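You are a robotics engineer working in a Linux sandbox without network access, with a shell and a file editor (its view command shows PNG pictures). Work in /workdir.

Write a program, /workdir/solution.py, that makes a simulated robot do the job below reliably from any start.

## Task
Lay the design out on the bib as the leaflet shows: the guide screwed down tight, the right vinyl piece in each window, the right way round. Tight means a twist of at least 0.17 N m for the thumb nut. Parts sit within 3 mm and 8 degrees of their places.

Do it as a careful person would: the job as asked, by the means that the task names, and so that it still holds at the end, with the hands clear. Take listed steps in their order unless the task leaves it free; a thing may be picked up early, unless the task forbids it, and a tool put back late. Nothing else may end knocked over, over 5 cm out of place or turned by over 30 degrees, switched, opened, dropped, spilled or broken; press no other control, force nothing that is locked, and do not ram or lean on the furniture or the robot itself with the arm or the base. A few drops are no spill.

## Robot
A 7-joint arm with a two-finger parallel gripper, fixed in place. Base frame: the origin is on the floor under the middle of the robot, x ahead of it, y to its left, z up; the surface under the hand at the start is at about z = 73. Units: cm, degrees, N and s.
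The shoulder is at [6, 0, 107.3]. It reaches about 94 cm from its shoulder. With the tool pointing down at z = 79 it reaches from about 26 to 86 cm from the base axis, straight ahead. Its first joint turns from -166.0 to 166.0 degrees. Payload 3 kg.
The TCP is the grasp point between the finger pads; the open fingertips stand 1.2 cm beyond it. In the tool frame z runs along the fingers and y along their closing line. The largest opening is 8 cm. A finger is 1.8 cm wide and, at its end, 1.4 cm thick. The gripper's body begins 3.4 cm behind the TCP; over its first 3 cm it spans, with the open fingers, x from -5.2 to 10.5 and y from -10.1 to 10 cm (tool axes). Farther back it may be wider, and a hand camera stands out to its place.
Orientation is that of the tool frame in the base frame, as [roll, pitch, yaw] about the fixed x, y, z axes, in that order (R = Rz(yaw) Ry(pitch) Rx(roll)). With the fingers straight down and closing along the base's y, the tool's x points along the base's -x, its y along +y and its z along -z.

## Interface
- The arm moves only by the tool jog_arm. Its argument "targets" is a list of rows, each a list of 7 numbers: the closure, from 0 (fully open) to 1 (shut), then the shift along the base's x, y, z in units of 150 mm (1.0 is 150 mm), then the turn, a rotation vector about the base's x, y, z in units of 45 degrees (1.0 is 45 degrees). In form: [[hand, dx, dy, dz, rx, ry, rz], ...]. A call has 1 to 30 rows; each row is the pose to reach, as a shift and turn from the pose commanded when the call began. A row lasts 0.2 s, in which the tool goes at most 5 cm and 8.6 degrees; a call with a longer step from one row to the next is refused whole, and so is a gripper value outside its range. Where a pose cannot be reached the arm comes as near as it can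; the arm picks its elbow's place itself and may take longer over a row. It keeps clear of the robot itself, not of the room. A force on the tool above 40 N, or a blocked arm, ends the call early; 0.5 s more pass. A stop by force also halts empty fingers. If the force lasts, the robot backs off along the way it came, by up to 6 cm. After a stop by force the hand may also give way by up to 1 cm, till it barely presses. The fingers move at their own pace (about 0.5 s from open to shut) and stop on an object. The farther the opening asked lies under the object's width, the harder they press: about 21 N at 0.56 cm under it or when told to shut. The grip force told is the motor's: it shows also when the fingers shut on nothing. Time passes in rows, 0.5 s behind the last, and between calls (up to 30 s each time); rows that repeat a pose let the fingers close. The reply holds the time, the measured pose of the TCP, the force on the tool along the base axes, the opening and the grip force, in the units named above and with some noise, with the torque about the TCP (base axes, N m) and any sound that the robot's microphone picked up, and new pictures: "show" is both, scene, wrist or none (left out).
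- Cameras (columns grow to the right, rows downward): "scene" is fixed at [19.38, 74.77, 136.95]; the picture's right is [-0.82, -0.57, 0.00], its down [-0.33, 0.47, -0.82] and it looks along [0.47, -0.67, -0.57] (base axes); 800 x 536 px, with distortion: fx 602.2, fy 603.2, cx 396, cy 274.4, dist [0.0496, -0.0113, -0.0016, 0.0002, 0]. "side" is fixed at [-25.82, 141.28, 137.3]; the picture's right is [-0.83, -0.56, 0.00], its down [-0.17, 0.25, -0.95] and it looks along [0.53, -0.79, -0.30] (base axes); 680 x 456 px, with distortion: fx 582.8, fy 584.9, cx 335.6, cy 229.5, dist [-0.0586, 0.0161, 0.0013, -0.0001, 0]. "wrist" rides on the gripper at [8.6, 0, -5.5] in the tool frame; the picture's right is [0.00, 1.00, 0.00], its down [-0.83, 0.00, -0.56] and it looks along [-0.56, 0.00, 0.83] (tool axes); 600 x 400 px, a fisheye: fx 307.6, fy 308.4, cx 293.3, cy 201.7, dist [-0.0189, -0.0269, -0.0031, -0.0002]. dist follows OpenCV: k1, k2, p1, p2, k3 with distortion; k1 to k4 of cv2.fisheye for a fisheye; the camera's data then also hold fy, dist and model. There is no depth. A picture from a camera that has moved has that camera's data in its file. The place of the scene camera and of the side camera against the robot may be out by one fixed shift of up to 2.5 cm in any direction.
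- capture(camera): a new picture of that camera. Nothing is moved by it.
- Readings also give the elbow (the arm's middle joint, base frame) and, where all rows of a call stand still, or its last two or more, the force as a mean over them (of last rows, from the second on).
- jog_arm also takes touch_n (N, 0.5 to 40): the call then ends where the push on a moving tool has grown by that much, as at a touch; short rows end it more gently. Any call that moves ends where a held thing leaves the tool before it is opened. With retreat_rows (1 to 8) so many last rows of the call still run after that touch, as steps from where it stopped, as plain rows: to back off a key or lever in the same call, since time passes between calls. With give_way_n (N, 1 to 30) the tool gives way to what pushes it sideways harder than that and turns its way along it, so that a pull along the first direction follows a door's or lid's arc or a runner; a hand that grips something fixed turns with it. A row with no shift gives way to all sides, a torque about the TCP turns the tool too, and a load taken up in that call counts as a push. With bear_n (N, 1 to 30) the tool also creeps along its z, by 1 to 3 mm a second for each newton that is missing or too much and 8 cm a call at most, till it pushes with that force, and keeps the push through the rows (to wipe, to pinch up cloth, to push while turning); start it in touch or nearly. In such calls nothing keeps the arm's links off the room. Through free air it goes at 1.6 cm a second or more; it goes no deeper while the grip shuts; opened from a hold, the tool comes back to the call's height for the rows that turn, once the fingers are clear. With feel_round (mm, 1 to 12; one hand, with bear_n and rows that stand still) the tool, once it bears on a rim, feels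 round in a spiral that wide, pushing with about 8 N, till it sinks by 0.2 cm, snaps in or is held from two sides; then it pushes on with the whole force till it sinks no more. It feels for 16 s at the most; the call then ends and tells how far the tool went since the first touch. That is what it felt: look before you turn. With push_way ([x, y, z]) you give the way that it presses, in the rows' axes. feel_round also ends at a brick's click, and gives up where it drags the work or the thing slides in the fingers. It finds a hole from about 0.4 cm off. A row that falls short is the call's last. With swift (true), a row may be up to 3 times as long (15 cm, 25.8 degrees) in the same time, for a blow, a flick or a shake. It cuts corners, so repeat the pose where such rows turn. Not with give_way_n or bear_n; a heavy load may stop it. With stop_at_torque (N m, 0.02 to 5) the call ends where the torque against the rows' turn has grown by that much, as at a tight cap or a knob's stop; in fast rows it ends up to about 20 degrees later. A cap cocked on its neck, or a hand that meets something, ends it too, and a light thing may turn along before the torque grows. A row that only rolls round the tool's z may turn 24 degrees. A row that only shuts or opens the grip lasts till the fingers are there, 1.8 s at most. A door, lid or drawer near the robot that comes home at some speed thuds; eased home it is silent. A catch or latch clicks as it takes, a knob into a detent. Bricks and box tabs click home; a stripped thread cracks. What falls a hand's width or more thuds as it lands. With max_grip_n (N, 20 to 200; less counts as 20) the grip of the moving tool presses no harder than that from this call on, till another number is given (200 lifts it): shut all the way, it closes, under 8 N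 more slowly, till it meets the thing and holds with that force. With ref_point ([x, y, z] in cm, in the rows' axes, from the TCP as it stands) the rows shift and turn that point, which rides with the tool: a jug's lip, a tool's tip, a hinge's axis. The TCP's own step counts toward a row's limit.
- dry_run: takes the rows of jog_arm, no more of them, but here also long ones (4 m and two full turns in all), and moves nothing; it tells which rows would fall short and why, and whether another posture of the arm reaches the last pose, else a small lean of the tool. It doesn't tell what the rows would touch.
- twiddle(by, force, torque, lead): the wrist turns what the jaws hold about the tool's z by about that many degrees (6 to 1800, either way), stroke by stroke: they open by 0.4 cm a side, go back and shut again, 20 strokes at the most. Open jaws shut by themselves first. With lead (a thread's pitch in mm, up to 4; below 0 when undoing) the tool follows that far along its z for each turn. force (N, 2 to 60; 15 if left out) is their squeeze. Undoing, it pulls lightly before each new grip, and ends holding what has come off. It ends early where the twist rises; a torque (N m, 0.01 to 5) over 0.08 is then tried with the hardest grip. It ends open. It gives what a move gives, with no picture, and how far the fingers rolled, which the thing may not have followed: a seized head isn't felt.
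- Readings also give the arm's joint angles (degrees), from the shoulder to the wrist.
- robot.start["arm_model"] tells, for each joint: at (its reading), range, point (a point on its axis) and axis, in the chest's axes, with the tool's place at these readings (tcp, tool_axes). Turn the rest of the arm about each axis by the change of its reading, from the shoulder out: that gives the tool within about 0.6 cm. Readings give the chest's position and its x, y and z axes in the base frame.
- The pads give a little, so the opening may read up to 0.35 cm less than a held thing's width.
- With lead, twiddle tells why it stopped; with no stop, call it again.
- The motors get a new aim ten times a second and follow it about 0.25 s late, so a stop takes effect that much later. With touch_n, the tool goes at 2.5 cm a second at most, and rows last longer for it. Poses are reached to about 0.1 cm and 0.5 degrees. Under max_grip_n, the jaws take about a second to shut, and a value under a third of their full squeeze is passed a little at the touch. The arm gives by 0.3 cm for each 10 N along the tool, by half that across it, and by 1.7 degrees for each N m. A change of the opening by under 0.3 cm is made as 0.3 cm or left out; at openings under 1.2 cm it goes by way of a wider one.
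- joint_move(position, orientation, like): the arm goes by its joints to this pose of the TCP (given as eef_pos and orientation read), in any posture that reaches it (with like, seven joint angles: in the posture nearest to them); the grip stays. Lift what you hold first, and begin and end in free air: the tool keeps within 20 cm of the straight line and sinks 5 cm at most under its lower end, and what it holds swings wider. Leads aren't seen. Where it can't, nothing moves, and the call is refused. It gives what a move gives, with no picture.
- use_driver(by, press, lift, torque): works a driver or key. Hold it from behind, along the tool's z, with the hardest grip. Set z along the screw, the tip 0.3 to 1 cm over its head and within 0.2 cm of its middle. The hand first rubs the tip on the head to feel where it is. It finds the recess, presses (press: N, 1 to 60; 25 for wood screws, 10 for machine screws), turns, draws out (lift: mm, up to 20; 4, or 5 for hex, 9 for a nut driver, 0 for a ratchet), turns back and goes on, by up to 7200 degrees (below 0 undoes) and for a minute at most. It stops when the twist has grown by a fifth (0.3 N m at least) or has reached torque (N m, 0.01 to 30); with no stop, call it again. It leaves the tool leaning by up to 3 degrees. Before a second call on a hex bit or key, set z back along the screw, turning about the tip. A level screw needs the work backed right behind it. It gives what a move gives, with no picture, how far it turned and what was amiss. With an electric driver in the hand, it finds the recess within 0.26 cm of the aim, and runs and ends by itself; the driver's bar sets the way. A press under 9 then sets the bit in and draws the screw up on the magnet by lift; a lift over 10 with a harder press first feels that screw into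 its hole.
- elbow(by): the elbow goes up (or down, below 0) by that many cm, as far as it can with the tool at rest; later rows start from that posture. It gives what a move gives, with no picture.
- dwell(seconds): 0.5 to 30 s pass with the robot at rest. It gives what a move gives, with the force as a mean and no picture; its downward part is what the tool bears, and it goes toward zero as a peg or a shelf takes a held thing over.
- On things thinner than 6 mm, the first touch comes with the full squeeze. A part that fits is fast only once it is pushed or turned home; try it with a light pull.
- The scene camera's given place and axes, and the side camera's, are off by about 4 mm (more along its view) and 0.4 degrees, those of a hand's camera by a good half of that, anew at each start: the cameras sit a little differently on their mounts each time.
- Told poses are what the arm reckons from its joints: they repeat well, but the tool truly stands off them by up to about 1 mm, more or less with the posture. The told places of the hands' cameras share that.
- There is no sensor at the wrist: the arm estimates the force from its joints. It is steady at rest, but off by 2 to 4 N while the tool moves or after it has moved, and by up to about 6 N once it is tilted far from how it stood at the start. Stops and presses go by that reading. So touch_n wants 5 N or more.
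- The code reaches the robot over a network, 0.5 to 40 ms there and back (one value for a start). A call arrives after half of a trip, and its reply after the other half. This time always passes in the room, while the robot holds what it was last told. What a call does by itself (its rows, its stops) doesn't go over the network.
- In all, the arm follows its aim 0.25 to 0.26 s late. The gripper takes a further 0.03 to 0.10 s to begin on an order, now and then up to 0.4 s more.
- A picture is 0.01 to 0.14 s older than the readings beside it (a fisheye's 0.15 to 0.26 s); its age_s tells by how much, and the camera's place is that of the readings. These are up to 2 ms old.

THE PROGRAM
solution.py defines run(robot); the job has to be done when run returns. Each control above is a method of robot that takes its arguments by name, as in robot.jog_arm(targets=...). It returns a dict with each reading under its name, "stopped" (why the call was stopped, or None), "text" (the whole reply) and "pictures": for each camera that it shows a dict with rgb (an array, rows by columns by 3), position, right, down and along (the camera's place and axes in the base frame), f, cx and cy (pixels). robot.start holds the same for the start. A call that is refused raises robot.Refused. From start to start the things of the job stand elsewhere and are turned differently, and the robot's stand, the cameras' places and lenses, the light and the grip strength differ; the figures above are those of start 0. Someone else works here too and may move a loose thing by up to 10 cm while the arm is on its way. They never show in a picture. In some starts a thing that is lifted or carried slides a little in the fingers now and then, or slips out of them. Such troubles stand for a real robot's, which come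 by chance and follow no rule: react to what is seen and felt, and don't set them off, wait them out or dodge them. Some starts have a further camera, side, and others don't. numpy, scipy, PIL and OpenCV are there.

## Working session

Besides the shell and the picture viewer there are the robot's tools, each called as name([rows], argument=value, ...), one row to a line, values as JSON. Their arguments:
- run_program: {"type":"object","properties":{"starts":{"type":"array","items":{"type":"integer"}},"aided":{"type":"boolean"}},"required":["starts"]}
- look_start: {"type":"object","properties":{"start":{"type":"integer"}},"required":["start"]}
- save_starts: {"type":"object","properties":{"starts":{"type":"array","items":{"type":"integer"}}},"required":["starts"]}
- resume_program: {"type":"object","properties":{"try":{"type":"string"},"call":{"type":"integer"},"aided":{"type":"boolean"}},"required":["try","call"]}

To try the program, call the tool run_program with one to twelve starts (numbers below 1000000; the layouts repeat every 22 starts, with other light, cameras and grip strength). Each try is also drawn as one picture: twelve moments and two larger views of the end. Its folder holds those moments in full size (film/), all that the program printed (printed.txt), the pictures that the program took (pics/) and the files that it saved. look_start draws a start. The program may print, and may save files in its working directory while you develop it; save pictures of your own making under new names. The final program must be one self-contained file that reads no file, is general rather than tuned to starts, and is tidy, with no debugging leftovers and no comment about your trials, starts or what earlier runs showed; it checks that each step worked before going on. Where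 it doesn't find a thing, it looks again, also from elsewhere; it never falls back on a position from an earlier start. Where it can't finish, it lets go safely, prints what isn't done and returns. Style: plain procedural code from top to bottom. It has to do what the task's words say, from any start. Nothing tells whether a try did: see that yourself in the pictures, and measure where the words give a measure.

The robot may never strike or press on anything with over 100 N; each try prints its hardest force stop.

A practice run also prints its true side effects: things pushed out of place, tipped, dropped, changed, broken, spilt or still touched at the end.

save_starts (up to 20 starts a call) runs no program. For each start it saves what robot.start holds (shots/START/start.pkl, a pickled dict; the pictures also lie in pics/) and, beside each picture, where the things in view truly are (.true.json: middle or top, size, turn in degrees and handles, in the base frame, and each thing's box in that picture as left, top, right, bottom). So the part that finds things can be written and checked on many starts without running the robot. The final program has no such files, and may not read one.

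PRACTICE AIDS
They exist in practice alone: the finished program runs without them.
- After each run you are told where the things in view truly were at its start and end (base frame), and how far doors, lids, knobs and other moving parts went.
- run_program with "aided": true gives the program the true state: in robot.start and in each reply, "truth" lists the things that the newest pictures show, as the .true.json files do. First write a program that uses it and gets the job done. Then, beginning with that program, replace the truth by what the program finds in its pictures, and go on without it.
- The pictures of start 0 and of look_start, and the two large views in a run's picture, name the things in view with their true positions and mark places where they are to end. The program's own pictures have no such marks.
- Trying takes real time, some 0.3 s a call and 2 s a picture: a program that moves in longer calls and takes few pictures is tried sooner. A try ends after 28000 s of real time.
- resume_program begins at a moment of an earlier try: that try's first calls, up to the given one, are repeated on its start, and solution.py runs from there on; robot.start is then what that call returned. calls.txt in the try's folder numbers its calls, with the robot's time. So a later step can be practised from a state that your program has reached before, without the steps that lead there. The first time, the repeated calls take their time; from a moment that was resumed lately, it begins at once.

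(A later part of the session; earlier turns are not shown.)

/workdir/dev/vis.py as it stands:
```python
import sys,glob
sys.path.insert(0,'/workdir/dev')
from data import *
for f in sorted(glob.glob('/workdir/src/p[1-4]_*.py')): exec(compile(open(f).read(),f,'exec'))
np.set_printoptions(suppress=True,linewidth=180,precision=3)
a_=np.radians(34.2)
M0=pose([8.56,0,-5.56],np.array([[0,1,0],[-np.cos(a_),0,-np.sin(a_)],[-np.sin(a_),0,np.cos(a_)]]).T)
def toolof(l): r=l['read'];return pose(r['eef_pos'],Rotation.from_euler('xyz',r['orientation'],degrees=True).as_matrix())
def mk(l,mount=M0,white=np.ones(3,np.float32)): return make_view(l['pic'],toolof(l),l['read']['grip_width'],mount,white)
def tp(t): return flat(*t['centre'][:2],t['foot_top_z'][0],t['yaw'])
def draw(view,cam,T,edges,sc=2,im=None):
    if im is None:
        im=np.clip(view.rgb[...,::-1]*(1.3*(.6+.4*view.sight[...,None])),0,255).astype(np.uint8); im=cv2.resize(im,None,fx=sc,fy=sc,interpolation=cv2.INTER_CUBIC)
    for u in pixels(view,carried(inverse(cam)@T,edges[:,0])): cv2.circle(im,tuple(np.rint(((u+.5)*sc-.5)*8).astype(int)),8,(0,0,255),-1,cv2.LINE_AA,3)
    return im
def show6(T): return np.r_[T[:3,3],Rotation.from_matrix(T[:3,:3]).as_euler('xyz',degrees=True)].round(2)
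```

```bash
cd /workdir && cat src/p3_camera.py src/p4_finders.py
```

```text
# ---------------------------------------------------------------- the hand camera

def pixels(view, points):
    """Where points, given in the camera's frame, lie in the picture."""
    x, y, z = np.moveaxis(points, -1, 0)
    off_axis = np.hypot(x, y) + 1e-9
    angle = np.minimum(np.arctan2(off_axis, z), 1.3)
    scale = angle * np.polyval([*view.dist[::-1], 1.0], angle ** 2) / off_axis
    return np.stack([x * scale, y * scale], -1) * view.focal + view.centre


def make_view(picture, tool, opening, mount, white):
    """A picture with even colours, the tool's pose, and a mask of what the hand leaves in sight."""
    view = SimpleNamespace(rgb=picture['rgb'].astype(np.float32) / white, tool=tool, dist=list(picture['dist'])[:4],
                           focal=np.array([picture['f'], picture['fy']]),
                           centre=np.array([picture['cx'], picture['cy']]))
    sight = np.zeros(view.rgb.shape[:2], np.uint8)
    cv2.circle(sight, tuple(view.centre.astype(int)), int(0.99 * view.focal[0]), 1, -1)
    sight[:2] = sight[-2:] = sight[:, :2] = sight[:, -2:] = 0
    view.sight = sight
    for side in (-1, 1):
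        for part in FINGER:
            hide(view, carried(inverse(mount), (part + (0, opening / 2, 0)) * (1, side, 1)))
    for y in range(-12, 12, 2):
        hide(view, carried(inverse(mount), [(x, y + w, -3.5) for x in (-9, 2.3) for w in (0, 2)]))
    return view


def hide(view, points):
    cv2.fillConvexPoly(view.sight, cv2.convexHull(np.rint(pixels(view, points)).astype(np.int32)), 0)


def in_sight(view, places):
    return map_coordinates(view.sight, [places[..., 1], places[..., 0]], order=0) > 0


def from_above(view, camera, corner, size, grain):
    """The level patch with this corner as seen from above (rows along y, columns along x), and its mask."""
    xs, ys = np.meshgrid(*(np.arange(round(length / grain)) * grain for length in size))
    points = carried(inverse(camera), np.stack([xs, ys, 0 * xs], -1) + corner)
    places = pixels(view, points).astype(np.float32)
    return (cv2.remap(view.rgb, places, None, cv2.INTER_LINEAR),
            cv2.remap(view.sight, places, None, cv2.INTER_NEAREST))


# ---------------------------------------------------------------- fitting outlines to pictures

def find_edges(view, placed, edges, span):
    """Looks across each edge point, up to span pixels; gives the places found, their normals and weights."""
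    points, ways, outs, tints = edges.transpose(1, 0, 2)
    at, ahead, beside = (pixels(view, carried(placed, points + 0.02 * step)) for step in (0, ways, outs))
    along = (ahead - at) / (np.linalg.norm(ahead - at, axis=1, keepdims=True) + 1e-9)
    across = along[:, ::-1] * (1, -1)
    across *= np.where(((beside - at) * across).sum(1, keepdims=True) < 0, -1, 1)
    steps = np.arange(-span - 4, span + 4.1, 0.5)
    grid = at[:, None] + steps[:, None] * across[:, None]
    strip = sum(cv2.remap(view.rgb, (grid + k * along[:, None]).astype(np.float32), None, cv2.INTER_LINEAR,
                          borderMode=cv2.BORDER_REPLICATE) for k in (-1.2, 0, 1.2))
    strip = strip / (strip.mean((1, 2), keepdims=True) + 30)
    rise, bend = gaussian_filter1d(strip, 2.0, 1, order=1), gaussian_filter1d(strip.mean(2), 2.4, 1, order=2)
    border = np.maximum(-6 * (rise * tints[:, None]).sum(2), 2.5 * abs(rise.mean(2)))
    response = np.where(outs.any(1)[:, None], border, 12 * bend)[:, 7:-7]
    steps, before, peaks, after = steps[8:-8], response[:, :-2], response[:, 1:-1], response[:, 2:]
    peaks = peaks * (peaks >= np.maximum(before, after))
    best = np.argmax(peaks * (1 - 0.4 * (steps / span) ** 2), 1)
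    before, peak, after = (part[np.arange(len(edges)), best] for part in (before, peaks, after))
    between = np.clip((before - after) / (before - 2 * peak + after - 1e-9), -1, 1)
    found = at + across * (steps[best] + 0.25 * between)[:, None]
    seen = in_sight(view, at - 2 * across) & in_sight(view, at + 2 * across) & in_sight(view, found)
    return found, across, seen * np.clip((peak - 0.02) / 0.1, 0, 1), seen


def nudged(matrix, change):
    return pose(matrix[:3, 3] + change[:3], rotation(change[3:]) @ matrix[:3, :3])


def fit(outline, guess, shots, spread, spans):
    """Refines a thing's pose on shots (view, camera pose); spread is the doubt in the guess along and about x, y, z.

    Gives the pose and the share of the outline in sight that lies on an edge.
    """
    change, spread = np.zeros(6), np.array(spread, float)
    for span in spans:
        found = []
        for view, camera in shots:
            placed = inverse(camera) @ nudged(guess, change)
            edges = outline(inverse(placed)[:3, 3])
            found.append((view, inverse(camera), edges[:, 0], *find_edges(view, placed, edges, span)))
        weights, seen = (np.concatenate([part[k] for part in found]) for k in (5, 6))

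        def misses(trial):
            return np.concatenate([((pixels(view, carried(back @ nudged(guess, trial), points)) - places) * across).sum(1)
                                   for view, back, points, places, across, _, _ in found])
        miss = misses(change)
        slopes = np.stack([(misses(change + 1e-3 * unit) - miss) / 1e-3 for unit in np.eye(6)], 1)
        step = np.zeros(6)
        for scale in max(0.5, span / 5) * np.array([3, 2, 1, 1, 1]):
            trust = weights / (1 + ((miss + slopes @ step) / scale) ** 2) / scale ** 2
            normal = slopes.T * trust @ slopes + np.diag(spread ** -2)
            step = -np.linalg.solve(normal, slopes.T * trust @ miss + change / spread ** 2)
        change = change + step
    hits = np.minimum(2 * weights, 1) * (abs(miss + slopes @ step) < 1.0)
    return nudged(guess, change), hits.sum() / max(seen.sum(), 0.15 * len(seen))



# ---------------------------------------------------------------- finding things in a picture

def painted(polygons, half, grain):
    """A square mask round the origin with the polygons filled."""
    mask = np.zeros((2 * round(half / grain) + 1,) * 2, np.uint8)
    for polygon in polygons:
        cv2.fillPoly(mask, [np.rint((polygon / grain + len(mask) // 2) * 16).astype(np.int32)], 1, shift=4)
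    return mask > 0


def contrast(inside, outside):
    """Weights that give a picture's mean over one mask less its mean over the other."""
    return inside / inside.sum() - outside / outside.sum()


def blueness(rgb, middle, width):
    return np.tanh((rgb @ BLUE / (rgb.sum(2) + 10) - middle) / width) / 2


def likeness(rgb, hue, saturation):
    hsv = cv2.cvtColor(rgb, cv2.COLOR_RGB2HSV)
    return np.exp(-(wrapped(hsv[..., 0] - hue) / 14) ** 2) * np.clip(2 * hsv[..., 1] / saturation - 0.5, 0, 1)


def guide_look(grain=0.3):
    windows = painted([box(x, y, 1.45, 1.85) for x, y in WINDOWS.values()], 15.5, grain)
    plate, ground = (painted([box(0, 0.1, 11.55 + more, 7.65 + more)], 15.5, grain) for more in (0, 1))
    return SimpleNamespace(outline=guide_outline, top=0.0, grain=grain, turn=4,
                           rest=GUIDE_THICKNESS, distance=22, grip=KNOB, width=2.5,
                           body=np.array([*product(np.linspace(-11.7, 11.7, 9), np.linspace(-7.7, 7.9, 6), [-GUIDE_THICKNESS])]),
                           layers=lambda rgb: [blueness(rgb, -0.06, 0.05)],
                           pattern=[(contrast(windows, plate & ~windows) + contrast(ground & ~plate, plate & ~windows)) / 2])


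def jig_look(grain=0.3):
    pad, bib, tapes, base = (painted(polygons, 20, grain) for polygons in ([PAD], [BIB], TAPES, [box(0, 0, 15.6, 10.6)]))
    return SimpleNamespace(outline=jig_outline, top=PAD_TOP, grain=grain, turn=4, rest=0.0, distance=24,
                           layers=lambda rgb: [blueness(rgb, 0.01, 0.04)],
                           pattern=[0.7 * contrast(pad & ~bib, bib & ~tapes) + 0.3 * contrast(tapes, base & ~pad)])


def nut_look(grain=0.12):
    hole, top, side, ground = (painted([arc(0, 0, radius, radius)], 2.8, grain) for radius in (0.4, 1.1, 1.7, 2.6))
    return SimpleNamespace(outline=nut_outline, top=NUT_HEIGHT, grain=grain, turn=360,
                           rest=0.0, distance=18, grip=0.4 * UP, width=2 * NUT_RADIUS,
                           body=np.array([*product((-1.2, 1.2), (-1.2, 1.2), (0, NUT_HEIGHT))]),
                           layers=lambda rgb: [likeness(rgb, NUT_HUE, 1.2)],
                           pattern=[contrast(top & ~hole, ground & ~side)])


def piece_look(name, grain=0.12):
    size = 2 * round(3 / grain) + 1
    glyph = cv2.resize(glyph_mask(name, 0.01).astype(np.float32), (size, size), interpolation=cv2.INTER_AREA)
    film, foot, far_end = (painted([box(0, y, *half)], 3, grain) for y, half in
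                           ((-0.4, (1.9, 1.9)), (1.54, (0.85, 0.22)), (-2.0, (1.5, 0.4))))
    return SimpleNamespace(outline=partial(piece_outline, name), top=GLYPH_TOP, grain=grain, turn=10,
                           rest=0.0, distance=18, grip=np.array([0, TAB[:, 1].mean(), 0.85]), width=0.0,
                           body=np.array([*product((-1.55, 1.55), (-1.95, 1.95), [0]), *product(*TAB.T)]),
                           layers=lambda rgb: [likeness(rgb, *GLYPHS[name][:2]), likeness(rgb, TAB_HUE, 0.6)],
                           pattern=[0.75 * contrast(glyph, film * (1 - glyph)), 0.25 * contrast(foot, far_end)])


LOOKS = {'guide': guide_look(), 'jig': jig_look(), 'nut': nut_look(), **{name: piece_look(name) for name in GLYPHS}}


def matches(name, view, camera, z, middle, radius):
    """Places round middle, at height z, where a picture looks like the thing, as (score, pose), the best first."""
    look = LOOKS[name]
    size = len(look.pattern[0])
    half = round(radius / look.grain) * look.grain
    corner = np.r_[middle[:2] - half, z]
    border = size // 2 * look.grain
    rgb, sight = from_above(view, camera, corner + (-border, -border, look.top), (2 * (half + border),) * 2, look.grain)
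    layers = [(layer * sight).astype(np.float32) for layer in look.layers(rgb)]
    scores = []
    for yaw in range(0, 360, look.turn):
        turn = cv2.getRotationMatrix2D((size // 2, size // 2), -yaw, 1)
        scores.append(sum(cv2.matchTemplate(layer, cv2.warpAffine(part.astype(np.float32), turn, (size, size)), cv2.TM_CCORR)
                          for layer, part in zip(layers, look.pattern)))
    yaws, best = np.argmax(scores, 0) * look.turn, np.max(scores, 0)
    found = []
    while best.max() > 0.3 and len(found) < 3:
        row, column = np.unravel_index(best.argmax(), best.shape)
        found.append((best.max(), flat(*corner + np.array([column, row, 0]) * look.grain, yaws[row, column])))
        cv2.circle(best, (int(column), int(row)), size // 2, 0, -1)
    return found


def resembles(name, thing, shot, grain=0.05):
    """Whether the picture has this piece's glyph and tab, each in its colour, where the pose puts them."""
    view, camera = shot[0], inverse(thing) @ shot[1]
    glyph, corner = glyph_mask(name, grain), np.array([-3, -3, GLYPH_TOP])
    rgb, sight = from_above(view, camera, corner, (len(glyph) * grain,) * 2, grain)
    film, foot = (painted([box(0, y, *half)], 3, grain) & (sight > 0) for y, half in ((-0.3, (1.45, 1.5)), (1.52, (0.7, 0.15))))
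    rows, columns = np.nonzero(film)
    film[rows, columns] = ~behind(TAB, camera[:3, 3], np.c_[columns, rows, 0 * rows] * grain + corner, 0.06)
    if film.sum() < 1000 or not foot.any() or likeness(rgb, TAB_HUE, 0.6)[foot].mean() < 0.4:
        return False
    colour = likeness(rgb, *GLYPHS[name][:2])[film]
    return colour.std() > 0.1 and glyph[film].any() and np.corrcoef(colour, glyph[film])[0, 1] > 0.74


def find_leaflet(shots, grain=0.3):
    """The leaflet's pose, from the leaning plane on which the pictures' print agrees best."""
    def mean(image):
        return cv2.blur(image, (11, 11))
    ys = [camera[1, 3] for _, camera in shots]
    corner, size = np.array([2, min(ys) - 15, 0]), (16, max(ys) - min(ys) + 30)
    trials = []
    for x in np.arange(68, 100, 0.2):
        plane, details, sights = pose((x, 0, DESK), LEAFLET_TURN), [], []
        for view, camera in shots:
            rgb, sight = from_above(view, inverse(plane) @ camera, corner, size, grain)
            sights.append(cv2.erode(sight, np.ones((7, 3))))
            details.append(gaussian_filter1d(cv2.blur(np.log(rgb.mean(2) + 10), (3, 1)), 1.2, 0, order=1) * sights[-1])
        agree = [mean(a * b) > 0.35 * (mean(a * a) + mean(b * b)) + 0.0003 for a, b in combinations(details, 2)]
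        busy = (np.abs(details) > 0.02).sum((0, 2)) / (np.sum(sights, (0, 2)) + 20)
        trials.append((np.any(agree, 0).sum() * grain ** 2, x, busy))
    area, x, busy = max(trials, key=lambda trial: trial[0])
    y = corner[1] + grain * np.argmax(np.convolve(busy, np.ones(round((LEAFLET_WIDTH + 1) / grain)), 'same'))
    return pose((x, y, DESK), LEAFLET_TURN) if area > 45 else None
```

```bash
cd /workdir && cat src/p5_motion.py
```

```text
# ---------------------------------------------------------------- moving the arm

def note(job, reading):
    job.reading = reading
    job.tool = pose(reading['eef_pos'], Rotation.from_euler('xyz', reading['orientation'], degrees=True).as_matrix())


def is_at(job, goal, leeway):
    """Whether the tool is within leeway (cm, and six times as many degrees) of goal."""
    return np.linalg.norm((goal - job.tool)[:3, 3]) < leeway and np.linalg.norm(turn_between(job.tool, goal)) < 6 * leeway


def follow(job, poses, **options):
    """Runs through the poses and comes to rest; gives the reason if the robot stopped short."""
    goal = poses[-1]
    rows = [[job.closure, *(step[:3, 3] - job.aim[:3, 3]) / 15, *turn_between(job.aim, step) / 45]
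            for step in poses + [goal] * 4]
    note(job, job.robot.jog_arm(targets=np.array(rows).tolist(), **options))
    stopped = job.reading['stopped']
    job.aim = goal if is_at(job, goal, 0.2) and not stopped else job.tool
    if job.held and 'left the tool' in (stopped or ''):
        raise lost(job)
    return stopped


def lost(job):
    """Notes where the held thing was when it got away; gives the mishap."""
    name, job.held = job.held, None
    job.last_seen[name] = [(job.tool @ job.in_hand)[:3, 3] * (1, 1, 0) + (DESK + 1) * UP] + job.last_seen[name][-1:]
    return Trouble(f'the {name} is not in the fingers')


def move(job, *stops):
    """Goes through free air by way of these poses."""
    for goal in stops:
        for _ in range(3):
            if not np.allclose(job.aim, goal) and follow(job, route(job.aim, goal, 3.0 if job.held else 4.5)[:26]):
                raise Trouble(f'the arm stopped on its way ({job.reading["stopped"]})')
        if not is_at(job, goal, 3):
            raise Trouble('the arm does not get there')


def creep(job, goal, **options):
    """A short, exact move, in steps just long enough for the arm to follow each."""
    way, turn = goal[:3, 3] - job.aim[:3, 3], turn_between(job.aim, goal)
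    count = int(np.clip(max(np.linalg.norm(way) / 0.14, np.linalg.norm(turn) / 4), 1, 26))
    stopped = follow(job, [pose(job.aim[:3, 3] + way * part, rotation(turn * part) @ job.aim[:3, :3])
                           for part in np.arange(1, count + 1) / count], **options)
    job.aim = job.tool
    return stopped


def jaws(job, opening):
    job.closure = 1 - opening / 8
    follow(job, [job.aim])


def room(job, points):
    """How far points stay off the leaflet, and above the trays' contents, the jig and the guide's knob."""
    gaps = [points[:, 2] - DESK - 2.6]
    if job.leaflet is not None:
        gaps.append(leaflet_gap(job, points))
    for frame, middle, half, top in ((job.jig, 0, (16, 11), 4.5), (job.guide, KNOB, (2, 2), KNOB_TOP)):
        if frame is not None:
            local = carried(inverse(frame), points) - middle
            gaps.append(np.maximum((abs(local[:, :2]) - half).max(1), local[:, 2] - top))
    return np.min(gaps)


def leaflet_gap(job, points):
    local = carried(inverse(job.leaflet), points)
    return np.maximum(local[:, 2], abs(local[:, 1]) - LEAFLET_WIDTH / 2)


def load(job):
    """The hand and what it holds, as points in the tool's frame."""
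    return np.concatenate([HULL, carried(job.in_hand, LOOKS[job.held].body) if job.held else FINGERTIPS])


def strain(job, tool):
    """How awkward a pose is for the arm; infinite where it is out of reach or the hand's body would touch something."""
    beyond, wind = stretch(tool)
    if beyond > 0 or wind > WIND_PLAY or room(job, carried(tool, HULL)) < 0.5:
        return np.inf
    return (4 * max(0, 3 - leaflet_gap(job, carried(tool, HULL)).min()) + 4 * max(0, beyond + 1)
            + max(0, wind + 12 - WIND_PLAY) + wind / 100)


def drawn_back(job, tool):
    """The pose, drawn toward the robot till it is within reach and clear of the leaflet."""
    while job.leaflet is not None and leaflet_gap(job, carried(tool, load(job))).min() < 2:
        tool = shifted(tool, (-0.5, 0, 0))
    return within_reach(tool)


def travel(job, goal):
    """Goes up, across and down to goal, by the lowest and straightest way that is clear."""
    points = load(job)
    for rise, back in sorted(product(np.arange(0, 16, 0.5), (0, 4, 8, 14)), key=lambda way: way[0] + way[1] / 4):
        height = max(job.aim[2, 3], goal[2, 3]) + rise
        start, end = (shifted(tool, UP * (height - tool[2, 3])) for tool in (job.aim, goal))
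        stops = [start, shifted(start, (-back, 0, 0)), shifted(end, (-back, 0, 0)), end]
        if all(room(job, carried(tool, points)) > 0.8 for a, b in zip(stops, stops[1:]) for tool in [a] + route(a, b, 1.5, 6)):
            move(job, *stops)
            if abs(job.reading['joint angles'][2]) > 20 and job.held:
                note(job, job.robot.elbow(by=5))
            return move(job, goal)
    raise Trouble('no way there is clear')


def straighten(job):
    """Once the elbow has wandered aside, brings the arm upright again, high over the desk."""
    if abs(job.reading['joint angles'][2]) > 25:
        way = outward(job.aim[:3, 3])
        travel(job, pose(SHOULDER * (1, 1, 0) + 56 * way + (DESK + 21) * UP, hand(heading(way) + WIND_MIDDLE)))
        note(job, job.robot.joint_move(position=job.reading['eef_pos'], orientation=job.reading['orientation'],
                                       like=[heading(way), 15, 0, 120, 0, 45, -WIND_MIDDLE]))
        job.aim = job.tool


# ---------------------------------------------------------------- looking

def snap(job):
    """A new picture from the hand, with the camera's pose."""
    view = make_view(job.robot.capture(camera='wrist')['pictures']['wrist'], job.tool, job.reading['grip_width'],
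                     job.mount, job.white)
    return view, job.tool @ job.mount


def look_at(job, place, distance, wind=0.0, pitch=-10.0):
    """A picture of a place from that distance; wind turns the camera round it, from the robot's side."""
    turn = hand(heading(outward(place)) + wind, pitch)
    ahead = job.mount[:3, 3] + distance * rotation((0, -26, 0)) @ UP
    straighten(job)
    travel(job, drawn_back(job, pose(place - turn @ ahead, turn)))
    return snap(job)


def survey(job):
    """Pictures of the whole desk from above, each time from other places."""
    aside, wind = ((0, 0), (12, 20), (-12, -20))[job.surveys % 3]
    job.surveys += 1
    job.views = []
    jaws(job, 8)
    for x, pitch, ys in ((42, -15, (-33, -5, 23, 50)), (62, -10, (50, 23, -5, -33))):
        for y in ys:
            straighten(job)
            travel(job, within_reach(pose((x, y + aside, DESK + 27), hand(wind, pitch))))
            job.views.append(snap(job)[0])


def over_jig(job, thing):
    return job.jig is not None and bool((abs(carried(inverse(job.jig), thing[:3, 3])[:2]) < PAD.max(0)).all())


def candidates(job, name, view, middle, radius):
    """Matches for a thing that lies on the desk, in a tray or on the jig."""
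    camera, rest = view.tool @ job.mount, DESK + LOOKS[name].rest
    if name == 'jig':
        return matches(name, view, camera, rest, middle, radius)
    return [(score, thing) for on_jig, z in ((False, rest + 0.3), (True, rest + BIB_TOP + 0.15))
            for score, thing in matches(name, view, camera, z, middle, radius)
            if over_jig(job, thing) == on_jig and all(apart(thing, done) > 1.2 for done in job.finished)]


def measure(name, guess, shots, doubt=0.4):
    """A lying thing's pose, fitted to pictures; None if they do not show it near the guess."""
    look = LOOKS[name]
    spans = [span for span in (12, 8, 5, 3) if span < 2 + 15 * doubt] + [2, 2]
    thing, share = fit(look.outline, guess, shots, (doubt, doubt, doubt, 2, 2, 8 * doubt), spans)
    return thing if share > 0.6 else None


def spot(job, name, place, attempt=0):
    """Looks at a place from close by; gives the thing's pose and the picture if it is there or near."""
    wind, pitch = ((0, -10), (60, -5), (-60, -5), (150, -10))[attempt % 4]
    jaws(job, 8)
    shot = look_at(job, place, LOOKS[name].distance, wind, pitch)
    for _, guess in sorted(candidates(job, name, shot[0], place, 13), key=lambda match: -match[0]):
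        thing = measure(name, guess, [shot], 0.7)
        if thing is not None and (name not in GLYPHS or resembles(name, thing, shot)):
            return thing, shot
    return None


def find(job, name):
    """Finds a thing: where it was last, then where the survey shows its like, then by new surveys."""
    for attempt in range(job.attempt, job.attempt + 4):
        found = [match for view in job.views
                 for match in candidates(job, name, view, (view.tool @ job.mount)[:3, 3] + (12, 0, 0), 22)]
        places = [thing[:3, 3] for _, thing in sorted(found, key=lambda match: -match[0])]
        places = [place for place in places if all(np.linalg.norm(place - old) > 2.5 for old in job.emptied)]
        places, visited = job.last_seen.get(name, []) + places, []
        for place in places:
            if len(visited) < 5 and all(np.linalg.norm(place - old) > 4 for old in visited):
                visited.append(place)
                sighting = spot(job, name, place, attempt)
                if sighting:
                    job.last_seen[name] = [sighting[0][:3, 3]]
                    return sighting
        if attempt > job.attempt:
            job.emptied = []
            survey(job)
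    raise Trouble(f'the {name} is nowhere to be seen')


def clutter(shot, place, offsets):
    """How much detail a picture shows at these offsets from a place; bare ground gives about 0."""
    view, camera = shot
    places = pixels(view, carried(inverse(camera), place + np.c_[offsets, np.zeros(len(offsets))]))
    grey = cv2.GaussianBlur(np.log(view.rgb + 10), (0, 0), 1.5)
    detail = np.hypot(*np.gradient(grey, axis=(0, 1))).max(2)
    return np.where(in_sight(view, places), map_coordinates(detail, places.T[::-1], order=1), 0.02).mean()
```

```bash
cd /workdir && cat src/p6_steps.py; cat dev/debug.py; cat build.sh
```

```text
# ---------------------------------------------------------------- picking up and setting down

def grasp_pose(name, thing, turn, pitch):
    """The tool on a thing's grip, turned against the thing and pitched, with the fingertips as high as ever."""
    hand_turn = hand(heading(thing[:3, 0]) + turn, pitch)
    tips = carried(thing, LOOKS[name].grip) + UP * 0.9 * abs(np.sin(np.radians(pitch)))
    return pose(tips - 1.2 * hand_turn[:, 2], hand_turn)


def skew(turn):
    """How far a closing line is off the thing's y."""
    return wrapped(2 * turn) / 2


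def plan_grasp(job, name, thing, target, shot):
    """The turn and pitch of the handiest grasp; a tab that is taken askew turns square to the jaws."""
    if name == 'nut':
        pads = np.array([(x, side * y, 0) for x, y, side in product((-1, 0, 1), np.arange(1.9, 3.4, 0.1), (-1, 1))])
        turns = {turn: 400 * clutter(shot, thing[:3, 3], carried(flat(0, 0, 0, heading(thing[:3, 0]) + turn), pads)[:, :2])
                 for turn in range(0, 360, 10)}
    elif name == 'guide':
        turns = {turn: 0.1 * abs(skew(turn)) for turn in range(0, 360, 5)}
    else:
        turns = {turn: abs(skew(turn)) for turn in range(0, 360, 5) if abs(skew(turn)) <= 35}
    best = (np.inf, 0, 0)
    for cost, turn, pitch in sorted((cost + abs(pitch) * (0.5 + abs(pitch) / 100), turn, pitch)
                                    for (turn, cost), pitch in product(turns.items(), range(-39, 40, 3))):
        if cost >= best[0]:
            break
        cost += strain(job, grasp_pose(name, thing, turn, pitch))
        if name != 'nut' and cost < best[0]:
            held_turn = turn if name == 'guide' else turn - skew(turn)
            cost += min(strain(job, grasp_pose(name, target, held_turn, pitch)), 200 if name == 'guide' else 25)
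        best = min(best, (cost, turn, pitch))
    if best[0] == np.inf:
        raise Trouble(f'the {name} is out of reach')
    return best[1:]


def check_hold(job):
    """Measures how the held thing sits in the fingers; gives the picture with that thing masked."""
    look, (view, camera) = LOOKS[job.held], snap(job)
    spread = (0.2, 0.1, 0.2, 2, 3, 2) if job.held == 'guide' else (0.15, 0.04, 0.15, 1, 3, 1)
    best = fit(look.outline, job.in_hand, [(view, job.mount)], spread, (8, 5, 3, 2, 2))
    if best[1] < 0.8:
        for slide, swing in product((0, 0.3, 0.6), (0, 4, -4, 9, -9, 16, -16)):
            guess = pose((0, 0, slide), rotation((0, swing, 0))) @ job.in_hand
            best = max(best, fit(look.outline, guess, [(view, job.mount)], spread, (12, 8, 5, 3, 2, 2)), key=lambda trial: trial[1])
    if best[1] < 0.5:
        if job.reading['grip_width'] < 0.02 + look.width / 4:
            raise lost(job)
        raise Trouble(f'the {job.held} does not sit well in the fingers')
    job.in_hand = best[0]
    if job.held != 'guide':
        hide(view, carried(inverse(job.mount) @ job.in_hand, look.body))
    return view, camera


def pick_up(job, name, target):
    """Finds a thing and takes it, in a way that suits the target if there is one such."""
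    look = LOOKS[name]
    thing, shot = find(job, name)
    turn, pitch = plan_grasp(job, name, thing, target, shot)
    askew = skew(turn) if name in WINDOWS else 0
    jaws(job, look.width + 0.9 + 1.8 * abs(np.sin(np.radians(askew))))
    for height in (6, 2.5):
        travel(job, shifted(grasp_pose(name, thing, turn, pitch), UP * height))
        shots = [shot, snap(job)]
        if measure(name, thing, shots[1:]) is None:
            raise Trouble(f'the {name} is no longer where it was')
        thing = fit(look.outline, thing, shots, (0.3, 0.3, 0.3, 1, 1, 3), (5, 3, 2, 2))[0]
        shot = shots[1]
    grasp = grasp_pose(name, thing, turn, pitch)
    creep(job, shifted(grasp, UP * 2))
    if not is_at(job, shifted(grasp, UP * 2), 0.3):
        raise Trouble(f'the arm does not get over the {name}')
    # The guide is taken with a fingertip on its plate, so that the pads stay clear of the knob's cap.
    touched = creep(job, shifted(grasp, -UP * 0.7 * (name == 'guide')), touch_n=7)
    if job.tool[2, 3] - grasp[2, 3] > 0.55:
        raise Trouble(f'the fingers met something beside the {name}')
    if touched and name != 'guide':
        creep(job, shifted(job.tool, UP * 0.15))
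    jaws(job, 0)
    job.held, job.source = name, job.tool
    job.emptied.append(thing[:3, 3])
    gripped = carried(inverse(job.tool), carried(thing, look.grip)) * (1, 0, 1)
    job.in_hand = pose(gripped, job.tool[:3, :3].T @ flat(0, 0, 0, heading(thing[:3, 0]) + askew)[:3, :3]) @ pose(-look.grip)
    if name == 'guide':
        job.guide = None
    move(job, shifted(job.aim, UP * 1.5))
    check_hold(job)


def holding(job, target):
    """The tool's pose that has the held thing at target."""
    return target @ inverse(job.in_hand)


def put(job, target, height):
    """Carries the held thing to that height over target, lines it up, lowers it and lets go.

    Where it catches on a rim, it is lifted, measured again and tried a little aside.
    """
    travel(job, shifted(holding(job, target), UP * (height + 1.5)))
    check_hold(job)
    for aside in ((0, 0), (0.05, 0), (-0.05, 0), (0, 0.06), (0, -0.06), (0.12, 0), (-0.12, 0)):
        creep(job, shifted(holding(job, target), UP * height))
        shot = check_hold(job)
        if job.guide is not None and over_jig(job, target):
            on_guide = inverse(job.guide) @ target
            remeasure_guide(job, [shot])
            target = job.guide @ on_guide
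        tool = holding(job, target @ pose((*aside, 0)))
        creep(job, shifted(tool, UP * (height - 0.2)))
        if not is_at(job, shifted(tool, UP * (height - 0.2)), 0.2):
            raise Trouble(f'the arm does not get the {job.held} over its place')
        creep(job, tool, touch_n=8)
        if job.tool[2, 3] - tool[2, 3] < 0.25:
            job.last_seen[job.held] = [target[:3, 3]]
            return release(job)
    raise Trouble(f'the {job.held} does not go down into its place')


def release(job):
    name, job.held = job.held, None
    jaws(job, LOOKS[name].width + 0.7)
    if job.reading['grip_width'] < LOOKS[name].width + 0.2:
        job.held = name
        jaws(job, 0)
        raise Trouble(f'the fingers do not come off the {name}')
    creep(job, shifted(job.aim, UP * 2.5))


def let_go(job):
    """After a mishap: sets down what is still held where it was taken from, and clears the hand."""
    if job.held:
        job.last_seen[job.held] = [(job.source @ job.in_hand)[:3, 3]]
        travel(job, shifted(job.source, UP * 2))
        creep(job, job.source, touch_n=6)
        release(job)
    move(job, shifted(job.aim, UP * max(0, DESK + 12 - job.aim[2, 3])))


def take_anew(job, name, target):
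    """Sets the held piece down on bare desk near the robot, and takes it again in a handier way."""
    yaws = heading(target[:3, 0]) + np.array([0, 30, -30, 60, -60, 90, -90, 180])
    middle = outward(job.jig[:3, 3]) * 38 + UP * DESK
    yaw = next(yaw for yaw in yaws if strain(job, shifted(holding(job, flat(*middle, yaw)), UP * 6)) < 4)
    travel(job, shifted(holding(job, flat(*middle, yaw)), UP * 9))
    shot = check_hold(job)
    ground = np.array([*product(np.arange(-4.5, 4.6, 0.25), repeat=2)])
    places = [flat(*middle + (x, y, 0), yaw) for x, y in product((-4, 0, 4), (-10, -5, 0, 5, 10))]
    place = min(places, key=lambda place: clutter(shot, place[:3, 3], ground) + strain(job, holding(job, place)) / 2000)
    put(job, place, 0.8)
    pick_up(job, name, target)


# ---------------------------------------------------------------- the steps

def get_bearings(job):
    """Surveys the desk, evens out the camera's colours and finds the leaflet."""
    job.white = np.ones(3, np.float32)
    survey(job)
    desk = np.median([view.rgb[100:250, 150:450] for view in job.views[:4]], (0, 1, 2))
    job.white = desk / desk.mean()
    for view in job.views:
        view.rgb /= job.white
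    job.leaflet = find_leaflet([(view, view.tool @ job.mount) for view in job.views[4:]])
    if job.leaflet is None:
        raise Trouble('the leaflet is nowhere to be seen')


def calibrate(job):
    """Finds how the camera sits on the hand, from pictures of the guide from all round."""
    job.guide, _ = find(job, 'guide')
    sightings = []
    for wind, pitch, distance in ((-90, 0, 16), (-60, 18, 18), (0, -18, 23), (10, 0, 15),
                                  (80, -20, 22), (110, 15, 18), (185, 0, 16), (185, -22, 22)):
        view, camera = look_at(job, job.guide[:3, 3], distance, wind, pitch)
        guide = measure('guide', job.guide, [(view, camera)], 1.0)
        if guide is None:
            raise Trouble('the guide is no longer where it was')
        sightings.append((view.tool, inverse(camera) @ guide))

    def misses(change):
        mount, guide = nudged(job.mount, change[:6]), nudged(job.guide, change[6:])
        seen = [tool @ mount @ in_camera for tool, in_camera in sightings]
        return np.concatenate([change[:3] / 0.5, change[3:6] / 0.4]
                              + [np.r_[(one - guide)[:3, 3] / 0.03, turn_between(guide, one) / 0.15] for one in seen])
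    best = least_squares(misses, np.zeros(12), loss='soft_l1')
    if abs(best.fun[6:]).max() > 5:
        raise Trouble('the pictures of the guide do not agree')
    job.mount = nudged(job.mount, best.x[:6])


def remeasure_guide(job, shots):
    """Brings the seated guide's pose up to date on close pictures."""
    guide, share = fit(guide_outline, job.guide, shots, (0.1, 0.1, 0.03, 0.05, 0.05, 0.3), (5, 3, 2, 2))
    if share < 0.5:
        raise Trouble('the guide is no longer where it was')
    job.guide = levelled(guide)


def inspect(job, place, distance=15):
    """Pictures of a place on the seated guide from two sides, on which the guide is measured anew."""
    jaws(job, 8)
    shots = [look_at(job, place, distance, wind + (0, 45, -45)[job.attempt % 3], -4) for wind in (100, 0)]
    remeasure_guide(job, shots)
    return shots


def seat_guide(job):
    jig, shot = find(job, 'jig')
    job.jig = levelled(fit(jig_outline, jig, [shot, look_at(job, jig[:3, 3], 22, 90)], (0.3, 0.3, 0.3, 0.01, 0.01, 1), (5, 3, 2, 2))[0])
    pick_up(job, 'guide', job.jig @ SEAT)
    travel(job, within_reach(holding(job, job.jig @ SEAT @ pose((0, 0, 7)))))
    jig, share = fit(jig_outline, job.jig, [check_hold(job)], (0.1, 0.1, 0.02, 0.01, 0.01, 0.2), (5, 3, 2, 2))
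    if share < 0.5 or apart(jig, job.jig) > 0.2:
        raise Trouble('the jig is no longer where it was')
    put(job, job.jig @ SEAT, STUD_TOP - BIB_TOP + 0.7)
    jaws(job, 8)
    shot = look_at(job, carried(job.jig @ SEAT, (0, 0, 0)), 20)
    guide = measure('guide', job.jig @ SEAT, [shot])
    if guide is None or abs(carried(inverse(job.jig @ SEAT) @ guide, [(*hole, 0) for hole in HOLES] + [KNOB])
                            - ([(*hole, 0) for hole in HOLES] + [KNOB])).max() > 0.25:
        raise Trouble('the guide does not sit on both studs')
    job.guide = levelled(guide)


def find_stud(job, hole):
    """Looks at the stud in this hole; gives its pose at the guide's top, in the guide's frame, and its nut's pose."""
    shots = inspect(job, carried(job.guide, (*hole, 0)))
    job.jig = fit(jig_outline, job.jig, shots, (0.2, 0.2, 0.02, 0.01, 0.01, 0.5), (8, 5, 3, 2, 2))[0]
    offset = carried(inverse(job.guide) @ job.jig @ SEAT, (*hole, 0))[:2] - hole
    stud = pose((*hole + np.clip(offset, -0.15, 0.15), 0))
    nut, share = fit(nut_outline, shifted(job.guide @ stud, UP * NUT_TRAVEL / 2), shots, (0.08, 0.08, 0.3, 1, 1, 1), (5, 3, 2, 2))
    return stud, nut if share > 0.55 else None


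def fasten(job, hole):
    stud, nut = find_stud(job, hole)
    if nut is None:
        pick_up(job, 'nut', None)
        seat = min((stud @ flat(0, 0, NUT_TRAVEL, yaw) for yaw in range(0, 360, 10)),
                   key=lambda seat: strain(job, holding(job, job.guide @ seat)))
        put(job, job.guide @ seat, 1.3)
        stud, nut = find_stud(job, hole)
        if nut is None:
            raise Trouble('the nut does not sit on its stud')
    place = np.r_[nut[:2, 3], job.guide[2, 3] + 1.9]
    jaws(job, 2 * NUT_RADIUS + 1.2)
    travel(job, pose(place + UP * 2.5, hand(heading(outward(place)) + WIND_MIDDLE)))
    if not any(twiddle(job, place, 1800, 0.19) for _ in range(5)):
        raise Trouble('the nut does not get tight')
    twiddle(job, place, 60, 0.26)
    stud, nut = find_stud(job, hole)
    if nut is None or nut[2, 3] - job.guide[2, 3] > 0.6 * NUT_TRAVEL:
        raise Trouble('the nut is not down on the guide')
    job.finished.append(nut)
    job.last_seen['nut'] = []


def twiddle(job, place, by, torque):
    """Goes down round the nut, screws it on, comes up and unwinds the wrist; tells whether the twist rose to torque."""
    if creep(job, pose(place, hand(heading(-job.aim[:3, 0]))), touch_n=8):
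        raise Trouble('the fingers met something beside the nut')
    note(job, job.robot.twiddle(by=by, force=20, torque=torque, lead=1.0))
    tight = 'rose to the torque' in (job.reading['stopped'] or '')
    job.aim = job.tool
    creep(job, shifted(job.aim, UP * 2))
    wound = job.reading['joint angles'][6] + WIND_MIDDLE
    follow(job, [nudged(job.aim, np.r_[0, 0, 0, UP * wound * k / 22]) for k in range(1, 23)])
    return tight


def window(job, name):
    return job.guide @ pose((*WINDOWS[name], -GUIDE_THICKNESS))


def lies_in_window(job, name, shots):
    """Whether the pictures show the piece flat on the bib, in its window and the right way round."""
    target = window(job, name)
    piece = measure(name, target, shots, 0.2)
    return (piece is not None and apart(piece, target) < 0.2 and abs(piece[2, 3] - target[2, 3]) < 0.18
            and slope(piece) < 3.5 and abs(turn_between(target, piece)[2]) < 4)


def lay_piece(job, name):
    if name in job.laid and lies_in_window(job, name, inspect(job, window(job, name)[:3, 3])):
        return
    job.laid.discard(name)
    pick_up(job, name, window(job, name))
    if strain(job, holding(job, window(job, name))) == np.inf:
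        take_anew(job, name, window(job, name))
    put(job, window(job, name), 0.85)
    job.laid.add(name)
    if not lies_in_window(job, name, [snap(job), *inspect(job, window(job, name)[:3, 3])]):
        raise Trouble(f'the {name} does not seem to lie in its window')


def review(job):
    """Looks over the finished design, and sees to any piece that is in doubt."""
    shots = inspect(job, job.guide[:3, 3], 18)
    for name in [name for name in WINDOWS if not lies_in_window(job, name, shots)]:
        lay_piece(job, name)


def persist(job, step, *arguments):
    """Does a step, and after a mishap does it again, up to eight times."""
    for job.attempt in range(8):
        try:
            if job.attempt:
                let_go(job)
            return step(job, *arguments)
        except (Trouble, job.robot.Refused) as trouble:
            print(f'Mishap: {trouble}.')
    raise Trouble('it went wrong eight times')


def withdraw(job):
    let_go(job)
    jaws(job, 8)
    travel(job, pose((50, job.aim[1, 3], DESK + 25), hand(0)))


def run(robot):
    job = SimpleNamespace(robot=robot, closure=0.0, held=None, in_hand=None, source=None, attempt=0, surveys=0,
                          leaflet=None, jig=None, guide=None, last_seen={}, emptied=[], finished=[], laid=set())
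    note(job, robot.start)
    picture = robot.start['pictures']['wrist']
    job.aim = job.tool
    job.mount = inverse(job.tool) @ pose(picture['position'], Rotation.from_matrix(
        np.transpose([picture['right'], picture['down'], picture['along']])).as_matrix())
    steps = [('looking round', get_bearings), ('checking the camera', calibrate), ('the guide', seat_guide),
             *((f'nut {k + 1}', fasten, hole) for k, hole in enumerate(HOLES)),
             *((f'the {name}', lay_piece, name) for name in WINDOWS), ('the last look', review)]
    try:
        while steps:
            persist(job, *steps[0][1:])
            steps.pop(0)
        print('Done.')
    except Trouble as trouble:
        print(f'Stopped, as {trouble}. Not done:', ', '.join(step[0] for step in steps))
    try:
        persist(job, withdraw)
    except Trouble:
        print('The hand could not be drawn clear.')


# ================================================================ development only
import pickle as _pickle, traceback as _traceback, sys as _sys
_LOG = []
_run, _snap, _fit, _persist, _follow, _plan, _twiddle, _lies, _creep, _res = run, snap, fit, persist, follow, plan_grasp, twiddle, lies_in_window, creep, resembles
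_JOB = [None]
_STD = ('clock', 'eef_pos', 'orientation', 'ft_force', 'mean force', 'moment', 'grip_width', 'finger_force', 'joint', 'elbow', 'chest')
np.set_printoptions(suppress=True, linewidth=200, precision=2)
_trace = open('trace.txt', 'w')
def _say(*a):
    _trace.write(' '.join(str(x) for x in a) + '\n'); _trace.flush()
def _six(T): return np.r_[T[:3, 3], Rotation.from_matrix(T[:3, :3]).as_euler('xyz', degrees=True)]
def _stack(): return '>'.join(f.name for f in _traceback.extract_stack()[:-2] if f.name in globals() and f.name not in ('run', 'persist', 'snap', 'fit'))
class _Spy:
    def __init__(s, r): s.r = r; s.start = r.start; s.Refused = r.Refused; s.n = 0
    def __getattr__(s, k):
        def call(**a):
            s.n += 1
            if k in ('elbow', 'joint_move'): _say('  POSTURE', k, _JOB[0].reading['joint angles'])
            s.last = getattr(s.r, k)(**a)
            if k == 'twiddle': _say('  TW', [s.last[x] for x in ('fingers rolled', 'stopped', 'eef_pos', 'joint angles', 'grip_width')])
            return s.last
        return call
def snap(job):
    shot = _snap(job); r = job.robot.last
    _LOG.append(dict(tag=_stack(), pic=r['pictures']['wrist'], read={k: v for k, v in job.reading.items() if k not in ('pictures', 'arm_model')},
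                     truth=r.get('truth'), mount=job.mount, white=job.white, held=job.held, in_hand=job.in_hand))
    _say('#%d call %d' % (len(_LOG) - 1, job.robot.n), _stack(), _six(job.tool), 'w', job.reading['grip_width'], 'q3', job.reading['joint angles'][2])
    return shot
def fit(outline, guess, shots, spread, spans):
    T, q = _fit(outline, guess, shots, spread, spans)
    _say('     fit', getattr(outline, '__name__', 'piece')[:5], _sys._getframe(1).f_code.co_name, len(shots), 'q %.2f' % q, _six(T), 'd', T[:3, 3] - guess[:3, 3], turn_between(guess, T))
    return T, q
def persist(job, step, *a):
    _JOB[0] = job
    _say('==', step.__name__, a, 'call', job.robot.n, 'clock', job.reading['clock'])
    return _persist(job, step, *a)
def follow(job, poses, **o):
    r = _follow(job, poses, **o)
    if poses:
        e = job.tool[:3, 3] - poses[-1][:3, 3]
        if r or np.linalg.norm(e) > .15: _say('  !! call', job.robot.n, _stack(), r and r[:60], e, job.reading.get('mean force'), 'w', job.reading['grip_width'], np.round(stretch(poses[-1]), 1))
    t = [l for l in job.reading['text'].split('\n') if not l.startswith(_STD + ('stopped',))]
    if t: _say('  TEXT', t)
    return r
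def plan_grasp(job, name, *a):
    r = _plan(job, name, *a); _say('  PLAN', name, r); return r
def twiddle(job, *a):
    r = _twiddle(job, *a); _say('  TW after', a[1:], r, job.reading['joint angles']); return r
def lies_in_window(job, name, shots):
    r = _lies(job, name, shots); _say('  LIES', name, r); return r
def resembles(name, *a):
    r = _res(name, *a); _say('  RESEMBLES', name, r); return r
def creep(job, goal, **o):
    r = _creep(job, goal, **o)
    if _sys._getframe(1).f_code.co_name == 'put' or o: _say('  creep', 'DOWN' if o else '', 'STOP' if r else '', job.tool[:3, 3] - goal[:3, 3], turn_between(goal, job.tool), job.reading.get('mean force'))
    return r
_print = print
def print(*a):
    _print(*a); _say('PRINT', *a)
def run(robot):
    try:
        _run(_Spy(robot))
    finally:
        _say('END clock', _JOB[0].reading['clock'], 'mount', _six(_JOB[0].mount))
        _pickle.dump(_LOG, open('log.pkl', 'wb'))
#!/bin/sh
cd /workdir
if [ "$1" = final ]; then cat src/p[1-6]_*.py > solution.py; else cat src/p[1-6]_*.py dev/debug.py > solution.py; fi
python -c "import solution"
```

```bash
cd /workdir && ls runs | tail -40 && ls dev && cat dev/t16.py dev/t17.py dev/t18.py dev/digest.py
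```

```text
015_start4
015_start5
015_start9
016_start10
016_start12
016_start18
016_start20
016_start23
016_start9
017_start1
018_start1
019_start1
020_start1
020_start2
021_start20
021_start3
021_start9
022_start9
023_start9
024_start9
025_start9
026_start9
027_start9
028_start9
029_start9
030_start9
031_start9
032_start10
032_start15
032_start9
033_start110
033_start111
033_start114
033_start115
033_start116
033_start117
033_start118
033_start122
033_start123
033_start128
a.png
b.png
ba1.py
c.png
cal0.py
data.py
debug.py
digest.py
f1.py
feas.py
feas2.py
geo.py
glyphs.pkl
jigortho.npy
leaf.py
leaf2.py
m0.png
m1.png
m2.png
m3.png
mont.py
mounts.pkl
mounts16.pkl
o1.py
o2.py
o3.py
o4.py
pics.py
poses.pkl
pt.pkl
show.py
t1.py
t10.py
t11.py
t12.py
t13.py
t14.py
t15.py
t16.py
t17.py
t18.py
t19.py
t2.py
t20.py
t21.py
t3.py
t4.py
t5.py
t6.py
t7.py
t8.py
t9.py
tab.py
vis.py
x1.py
x10.py
x2.py
x3.py
x4.py
x5.py
x6.py
x7.py
x8.py
x9.py
xlib.py
xmove.py
from vis import *
import pickle
def load_(r): return pickle.load(open(f'/workdir/runs/{r}/log.pkl','rb'))
def shot(l):
    v=mk(l,l['mount'],l['white']); return v,v.tool@l['mount']
if __name__=='__main__':
  ims=[]
  for r,k,G in (('020_start1',50,flat(72.16,9.91,75.8,-86.64)),('020_start1',91,flat(72.16,9.91,75.8,-86.64)),('020_start2',64,flat(69.8,9.9,75.8,80.8)),('020_start2',129,flat(69.8,9.9,75.8,80.8))):
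    l=load_(r)[k]; v,c=shot(l); name=l['held']
    G,q=fit(guide_outline,G,[(v,c)],(.2,.2,.03,.05,.05,.5),(8,5,3,2,2))
    T,q2=fit(LOOKS[name].outline,l['in_hand'],[(v,l['mount'])],(.15,.04,.15,1,3,1),(8,5,3,2,2)); T=v.tool@T
    im=draw(v,c,T,LOOKS[name].outline((inverse(T)@c)[:3,3]),sc=5); im=draw(v,c,G,GUIDE_EDGES,sc=5,im=im)
    u=(pixels(v,carried(inverse(c)@T,(0,0,.4)))*5).astype(int)
    ims.append(im[u[1]-330:u[1]+330,u[0]-420:u[0]+420]); print(show6(G),q,q2)
  cv2.imwrite('a.png',np.vstack([np.hstack(ims[:2]),np.hstack(ims[2:])]))
from t16 import *
import re
def rel(r):
    L=load_(r); tr=open(f'/workdir/runs/{r}/trace.txt').read().split('\n')
    out=[]
    for i,t in enumerate(tr):
        if t.startswith('#') and 'lay_piece>hover' in t:
            k=int(t[1:].split()[0]); j=i+1
            while tr[j].startswith('     fit outli'): j+=1
            if 'remeasure' not in tr[j]: continue
            nums=lambda s:[float(x) for x in re.search(r'\[(.*?)\]',s).group(1).split()]
            g=nums(tr[j]); G=flat(*g[:3],g[5]); h=nums(tr[j-1]); H=pose(h[:3],Rotation.from_euler('xyz',h[3:],degrees=True).as_matrix())
            l=L[k]; P=toolof(l)@H; name=l['held']
            tp_=min((x for x in l['truth'] if 'vinyl' in x['name']),key=lambda x:np.linalg.norm(np.array(x['centre'])-P[:3,3]-UP))
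            tg=[x for x in l['truth'] if x['name']=='placement guide'][0]
            Rt=toolof(l)[:3,:3]
            e=np.array(tp_['centre'])-carried(P,(0,0,1.025))
            stop='stopped' in tr[j+1]
            W=G@pose((*WINDOWS[name],-.4))
            out.append((name,k,stop,Rt.T@e,Rt.T@(np.array(tg['centre'])-carried(G,(0,.1,1.16))),Rt.T@(P-W)[:3,3],tp_['tilt'],slope(P),h[5]))
    return out
if __name__=='__main__':
  A=[]
  for r in sys.argv[1:]:
    o=rel(r); A+=o
    for x in o: print(r[-3:],x[0][:3],x[1],'STOP' if x[2] else 'ok  ','piece true-est',x[3].round(2),'guide true-est',x[4].round(2),'P-W',x[5].round(2),'tilt',x[6],round(x[7],1),round(x[8]))
  print(np.mean([x[3] for x in A],0),np.std([x[3] for x in A],0))
  print([x for x in load_(r)[-2]['truth'] if x['name'] in('placement guide','vinyl letter')][:3])
from t16 import *
import vis
def samples(runs):
    S=[]
    for r in runs:
        for k,l in enumerate(load_(r)):
            if l['held'] in GLYPHS and 'hover' in l['tag']:
                P=toolof(l)@l['in_hand']
                t=min((x for x in l['truth'] if 'vinyl' in x['name']),key=lambda x:np.linalg.norm(np.array(x['centre'])-P[:3,3]-UP))
                S.append((r,k,l['held'],mk(l,l['mount'],l['white']),l['mount'],l['in_hand'],carried(inverse(toolof(l)),t['centre'])))
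    return S
def outline_v(name,film,glyph=True,tab=True):
    def outline(eye):
        parts=[film(eye)]
        if glyph: parts.append(GLYPH_EDGES[name])
        if tab: parts.append(silhouette(TAB_FOOT, eye, hue_tint(TAB_HUE), 0.15))
        low=np.concatenate(parts)
        t = silhouette(TAB, eye, hue_tint(TAB_HUE), 0.2)
        return np.concatenate([low[~behind(TAB, eye, low[:, 0], 0.06)]]+([t[t[:, 0, 2] > 0.7]] if tab else []))
    return outline
def ev(S,tag,film,**kw):
    E={};Q=[]
    for r,k,n,v,m,H,c in S:
        T,q=fit(outline_v(n,film,**kw),H,[(v,m)],(.5,.04,.5,1,3,1),(5,3,2,2,2))
        E.setdefault(n,[]).append(c-carried(T,(0,0,1.025))); Q.append(q)
    A=np.concatenate(list(E.values()))
    print(tag,'q%.3f'%np.mean(Q),A.mean(0).round(3),A.std(0).round(3),' '.join('%s %.2f'%(n[:2],np.mean(e,0)@(-.7,0,.7)) for n,e in E.items()))
if __name__=='__main__':
  S=samples(['020_start1','020_start2'])
  ev(S,'now',lambda e:FILM_EDGES)
  ev(S,'now film only',lambda e:FILM_EDGES,glyph=False,tab=False)
  ev(S,'glyph only',lambda e:FILM_EDGES[:1])
  for z0,z1 in ((0,.1),(0,.06),(.04,.1),(0,.12)):
    for d in (0,.01):
      B=np.array([(-1.5-d,-1.9-d,z0),(1.5+d,1.9+d,z1)])
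      ev(S,f'block {z0} {z1} {d}',lambda e:silhouette(B,e,1.5*GREY,.3))
      ev(S,f'   film only',lambda e:silhouette(B,e,1.5*GREY,.3),glyph=False,tab=False)
import sys,re,glob
for pat in sys.argv[1:]:
  for f in sorted(glob.glob(f'/workdir/runs/{pat}/trace.txt')):
    L=open(f).read().split('\n'); print('#####',f.split('/')[-2])
    step='';out=[];plans=[];last='';q={}
    for l in L:
        if l.startswith('=='): step=re.sub(r"[(),']",'',' '.join(l.split(' call')[0].split()[1:])).replace('lay_piece ','')
        if l.startswith('#'): last=l.split()[0]
        m=re.match(r'\s+fit (\S+) (\S+) \d q (\S+)',l)
        if m: q.setdefault((m[1],m[2]),[]).append(float(m[3]))
        if 'PLAN' in l:
            t,p=eval(l[l.index('('):]); n=l.split()[1]
            if p or (n not in('nut','guide') and t%180): plans.append(f'{n}:{t}/{p}')
        if l.startswith('PRINT') and 'Done.' not in l or 'TEXT' in l or ('!!' in l and 'creep>creep' not in l) or 'LIES' in l and 'False' in l or 'RESEMBLES' in l and 'False' in l or ('STOP' in l and step!='seat_guide' and float(l.split(']')[0].split()[-1])>.15): out.append(f'  [{step} {last}] '+l.strip()[:(60 if 'STOP' in l else 170)])
    print('  plans',' '.join(plans)); print('\n'.join(out[:25]))
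    print('  minq',' '.join(f'{a[:2]}.{b[:7]}={min(v):.2f}' for (a,b),v in q.items() if min(v)<.75))
    print(' ',L[-2][:20], 'snaps',last)
```

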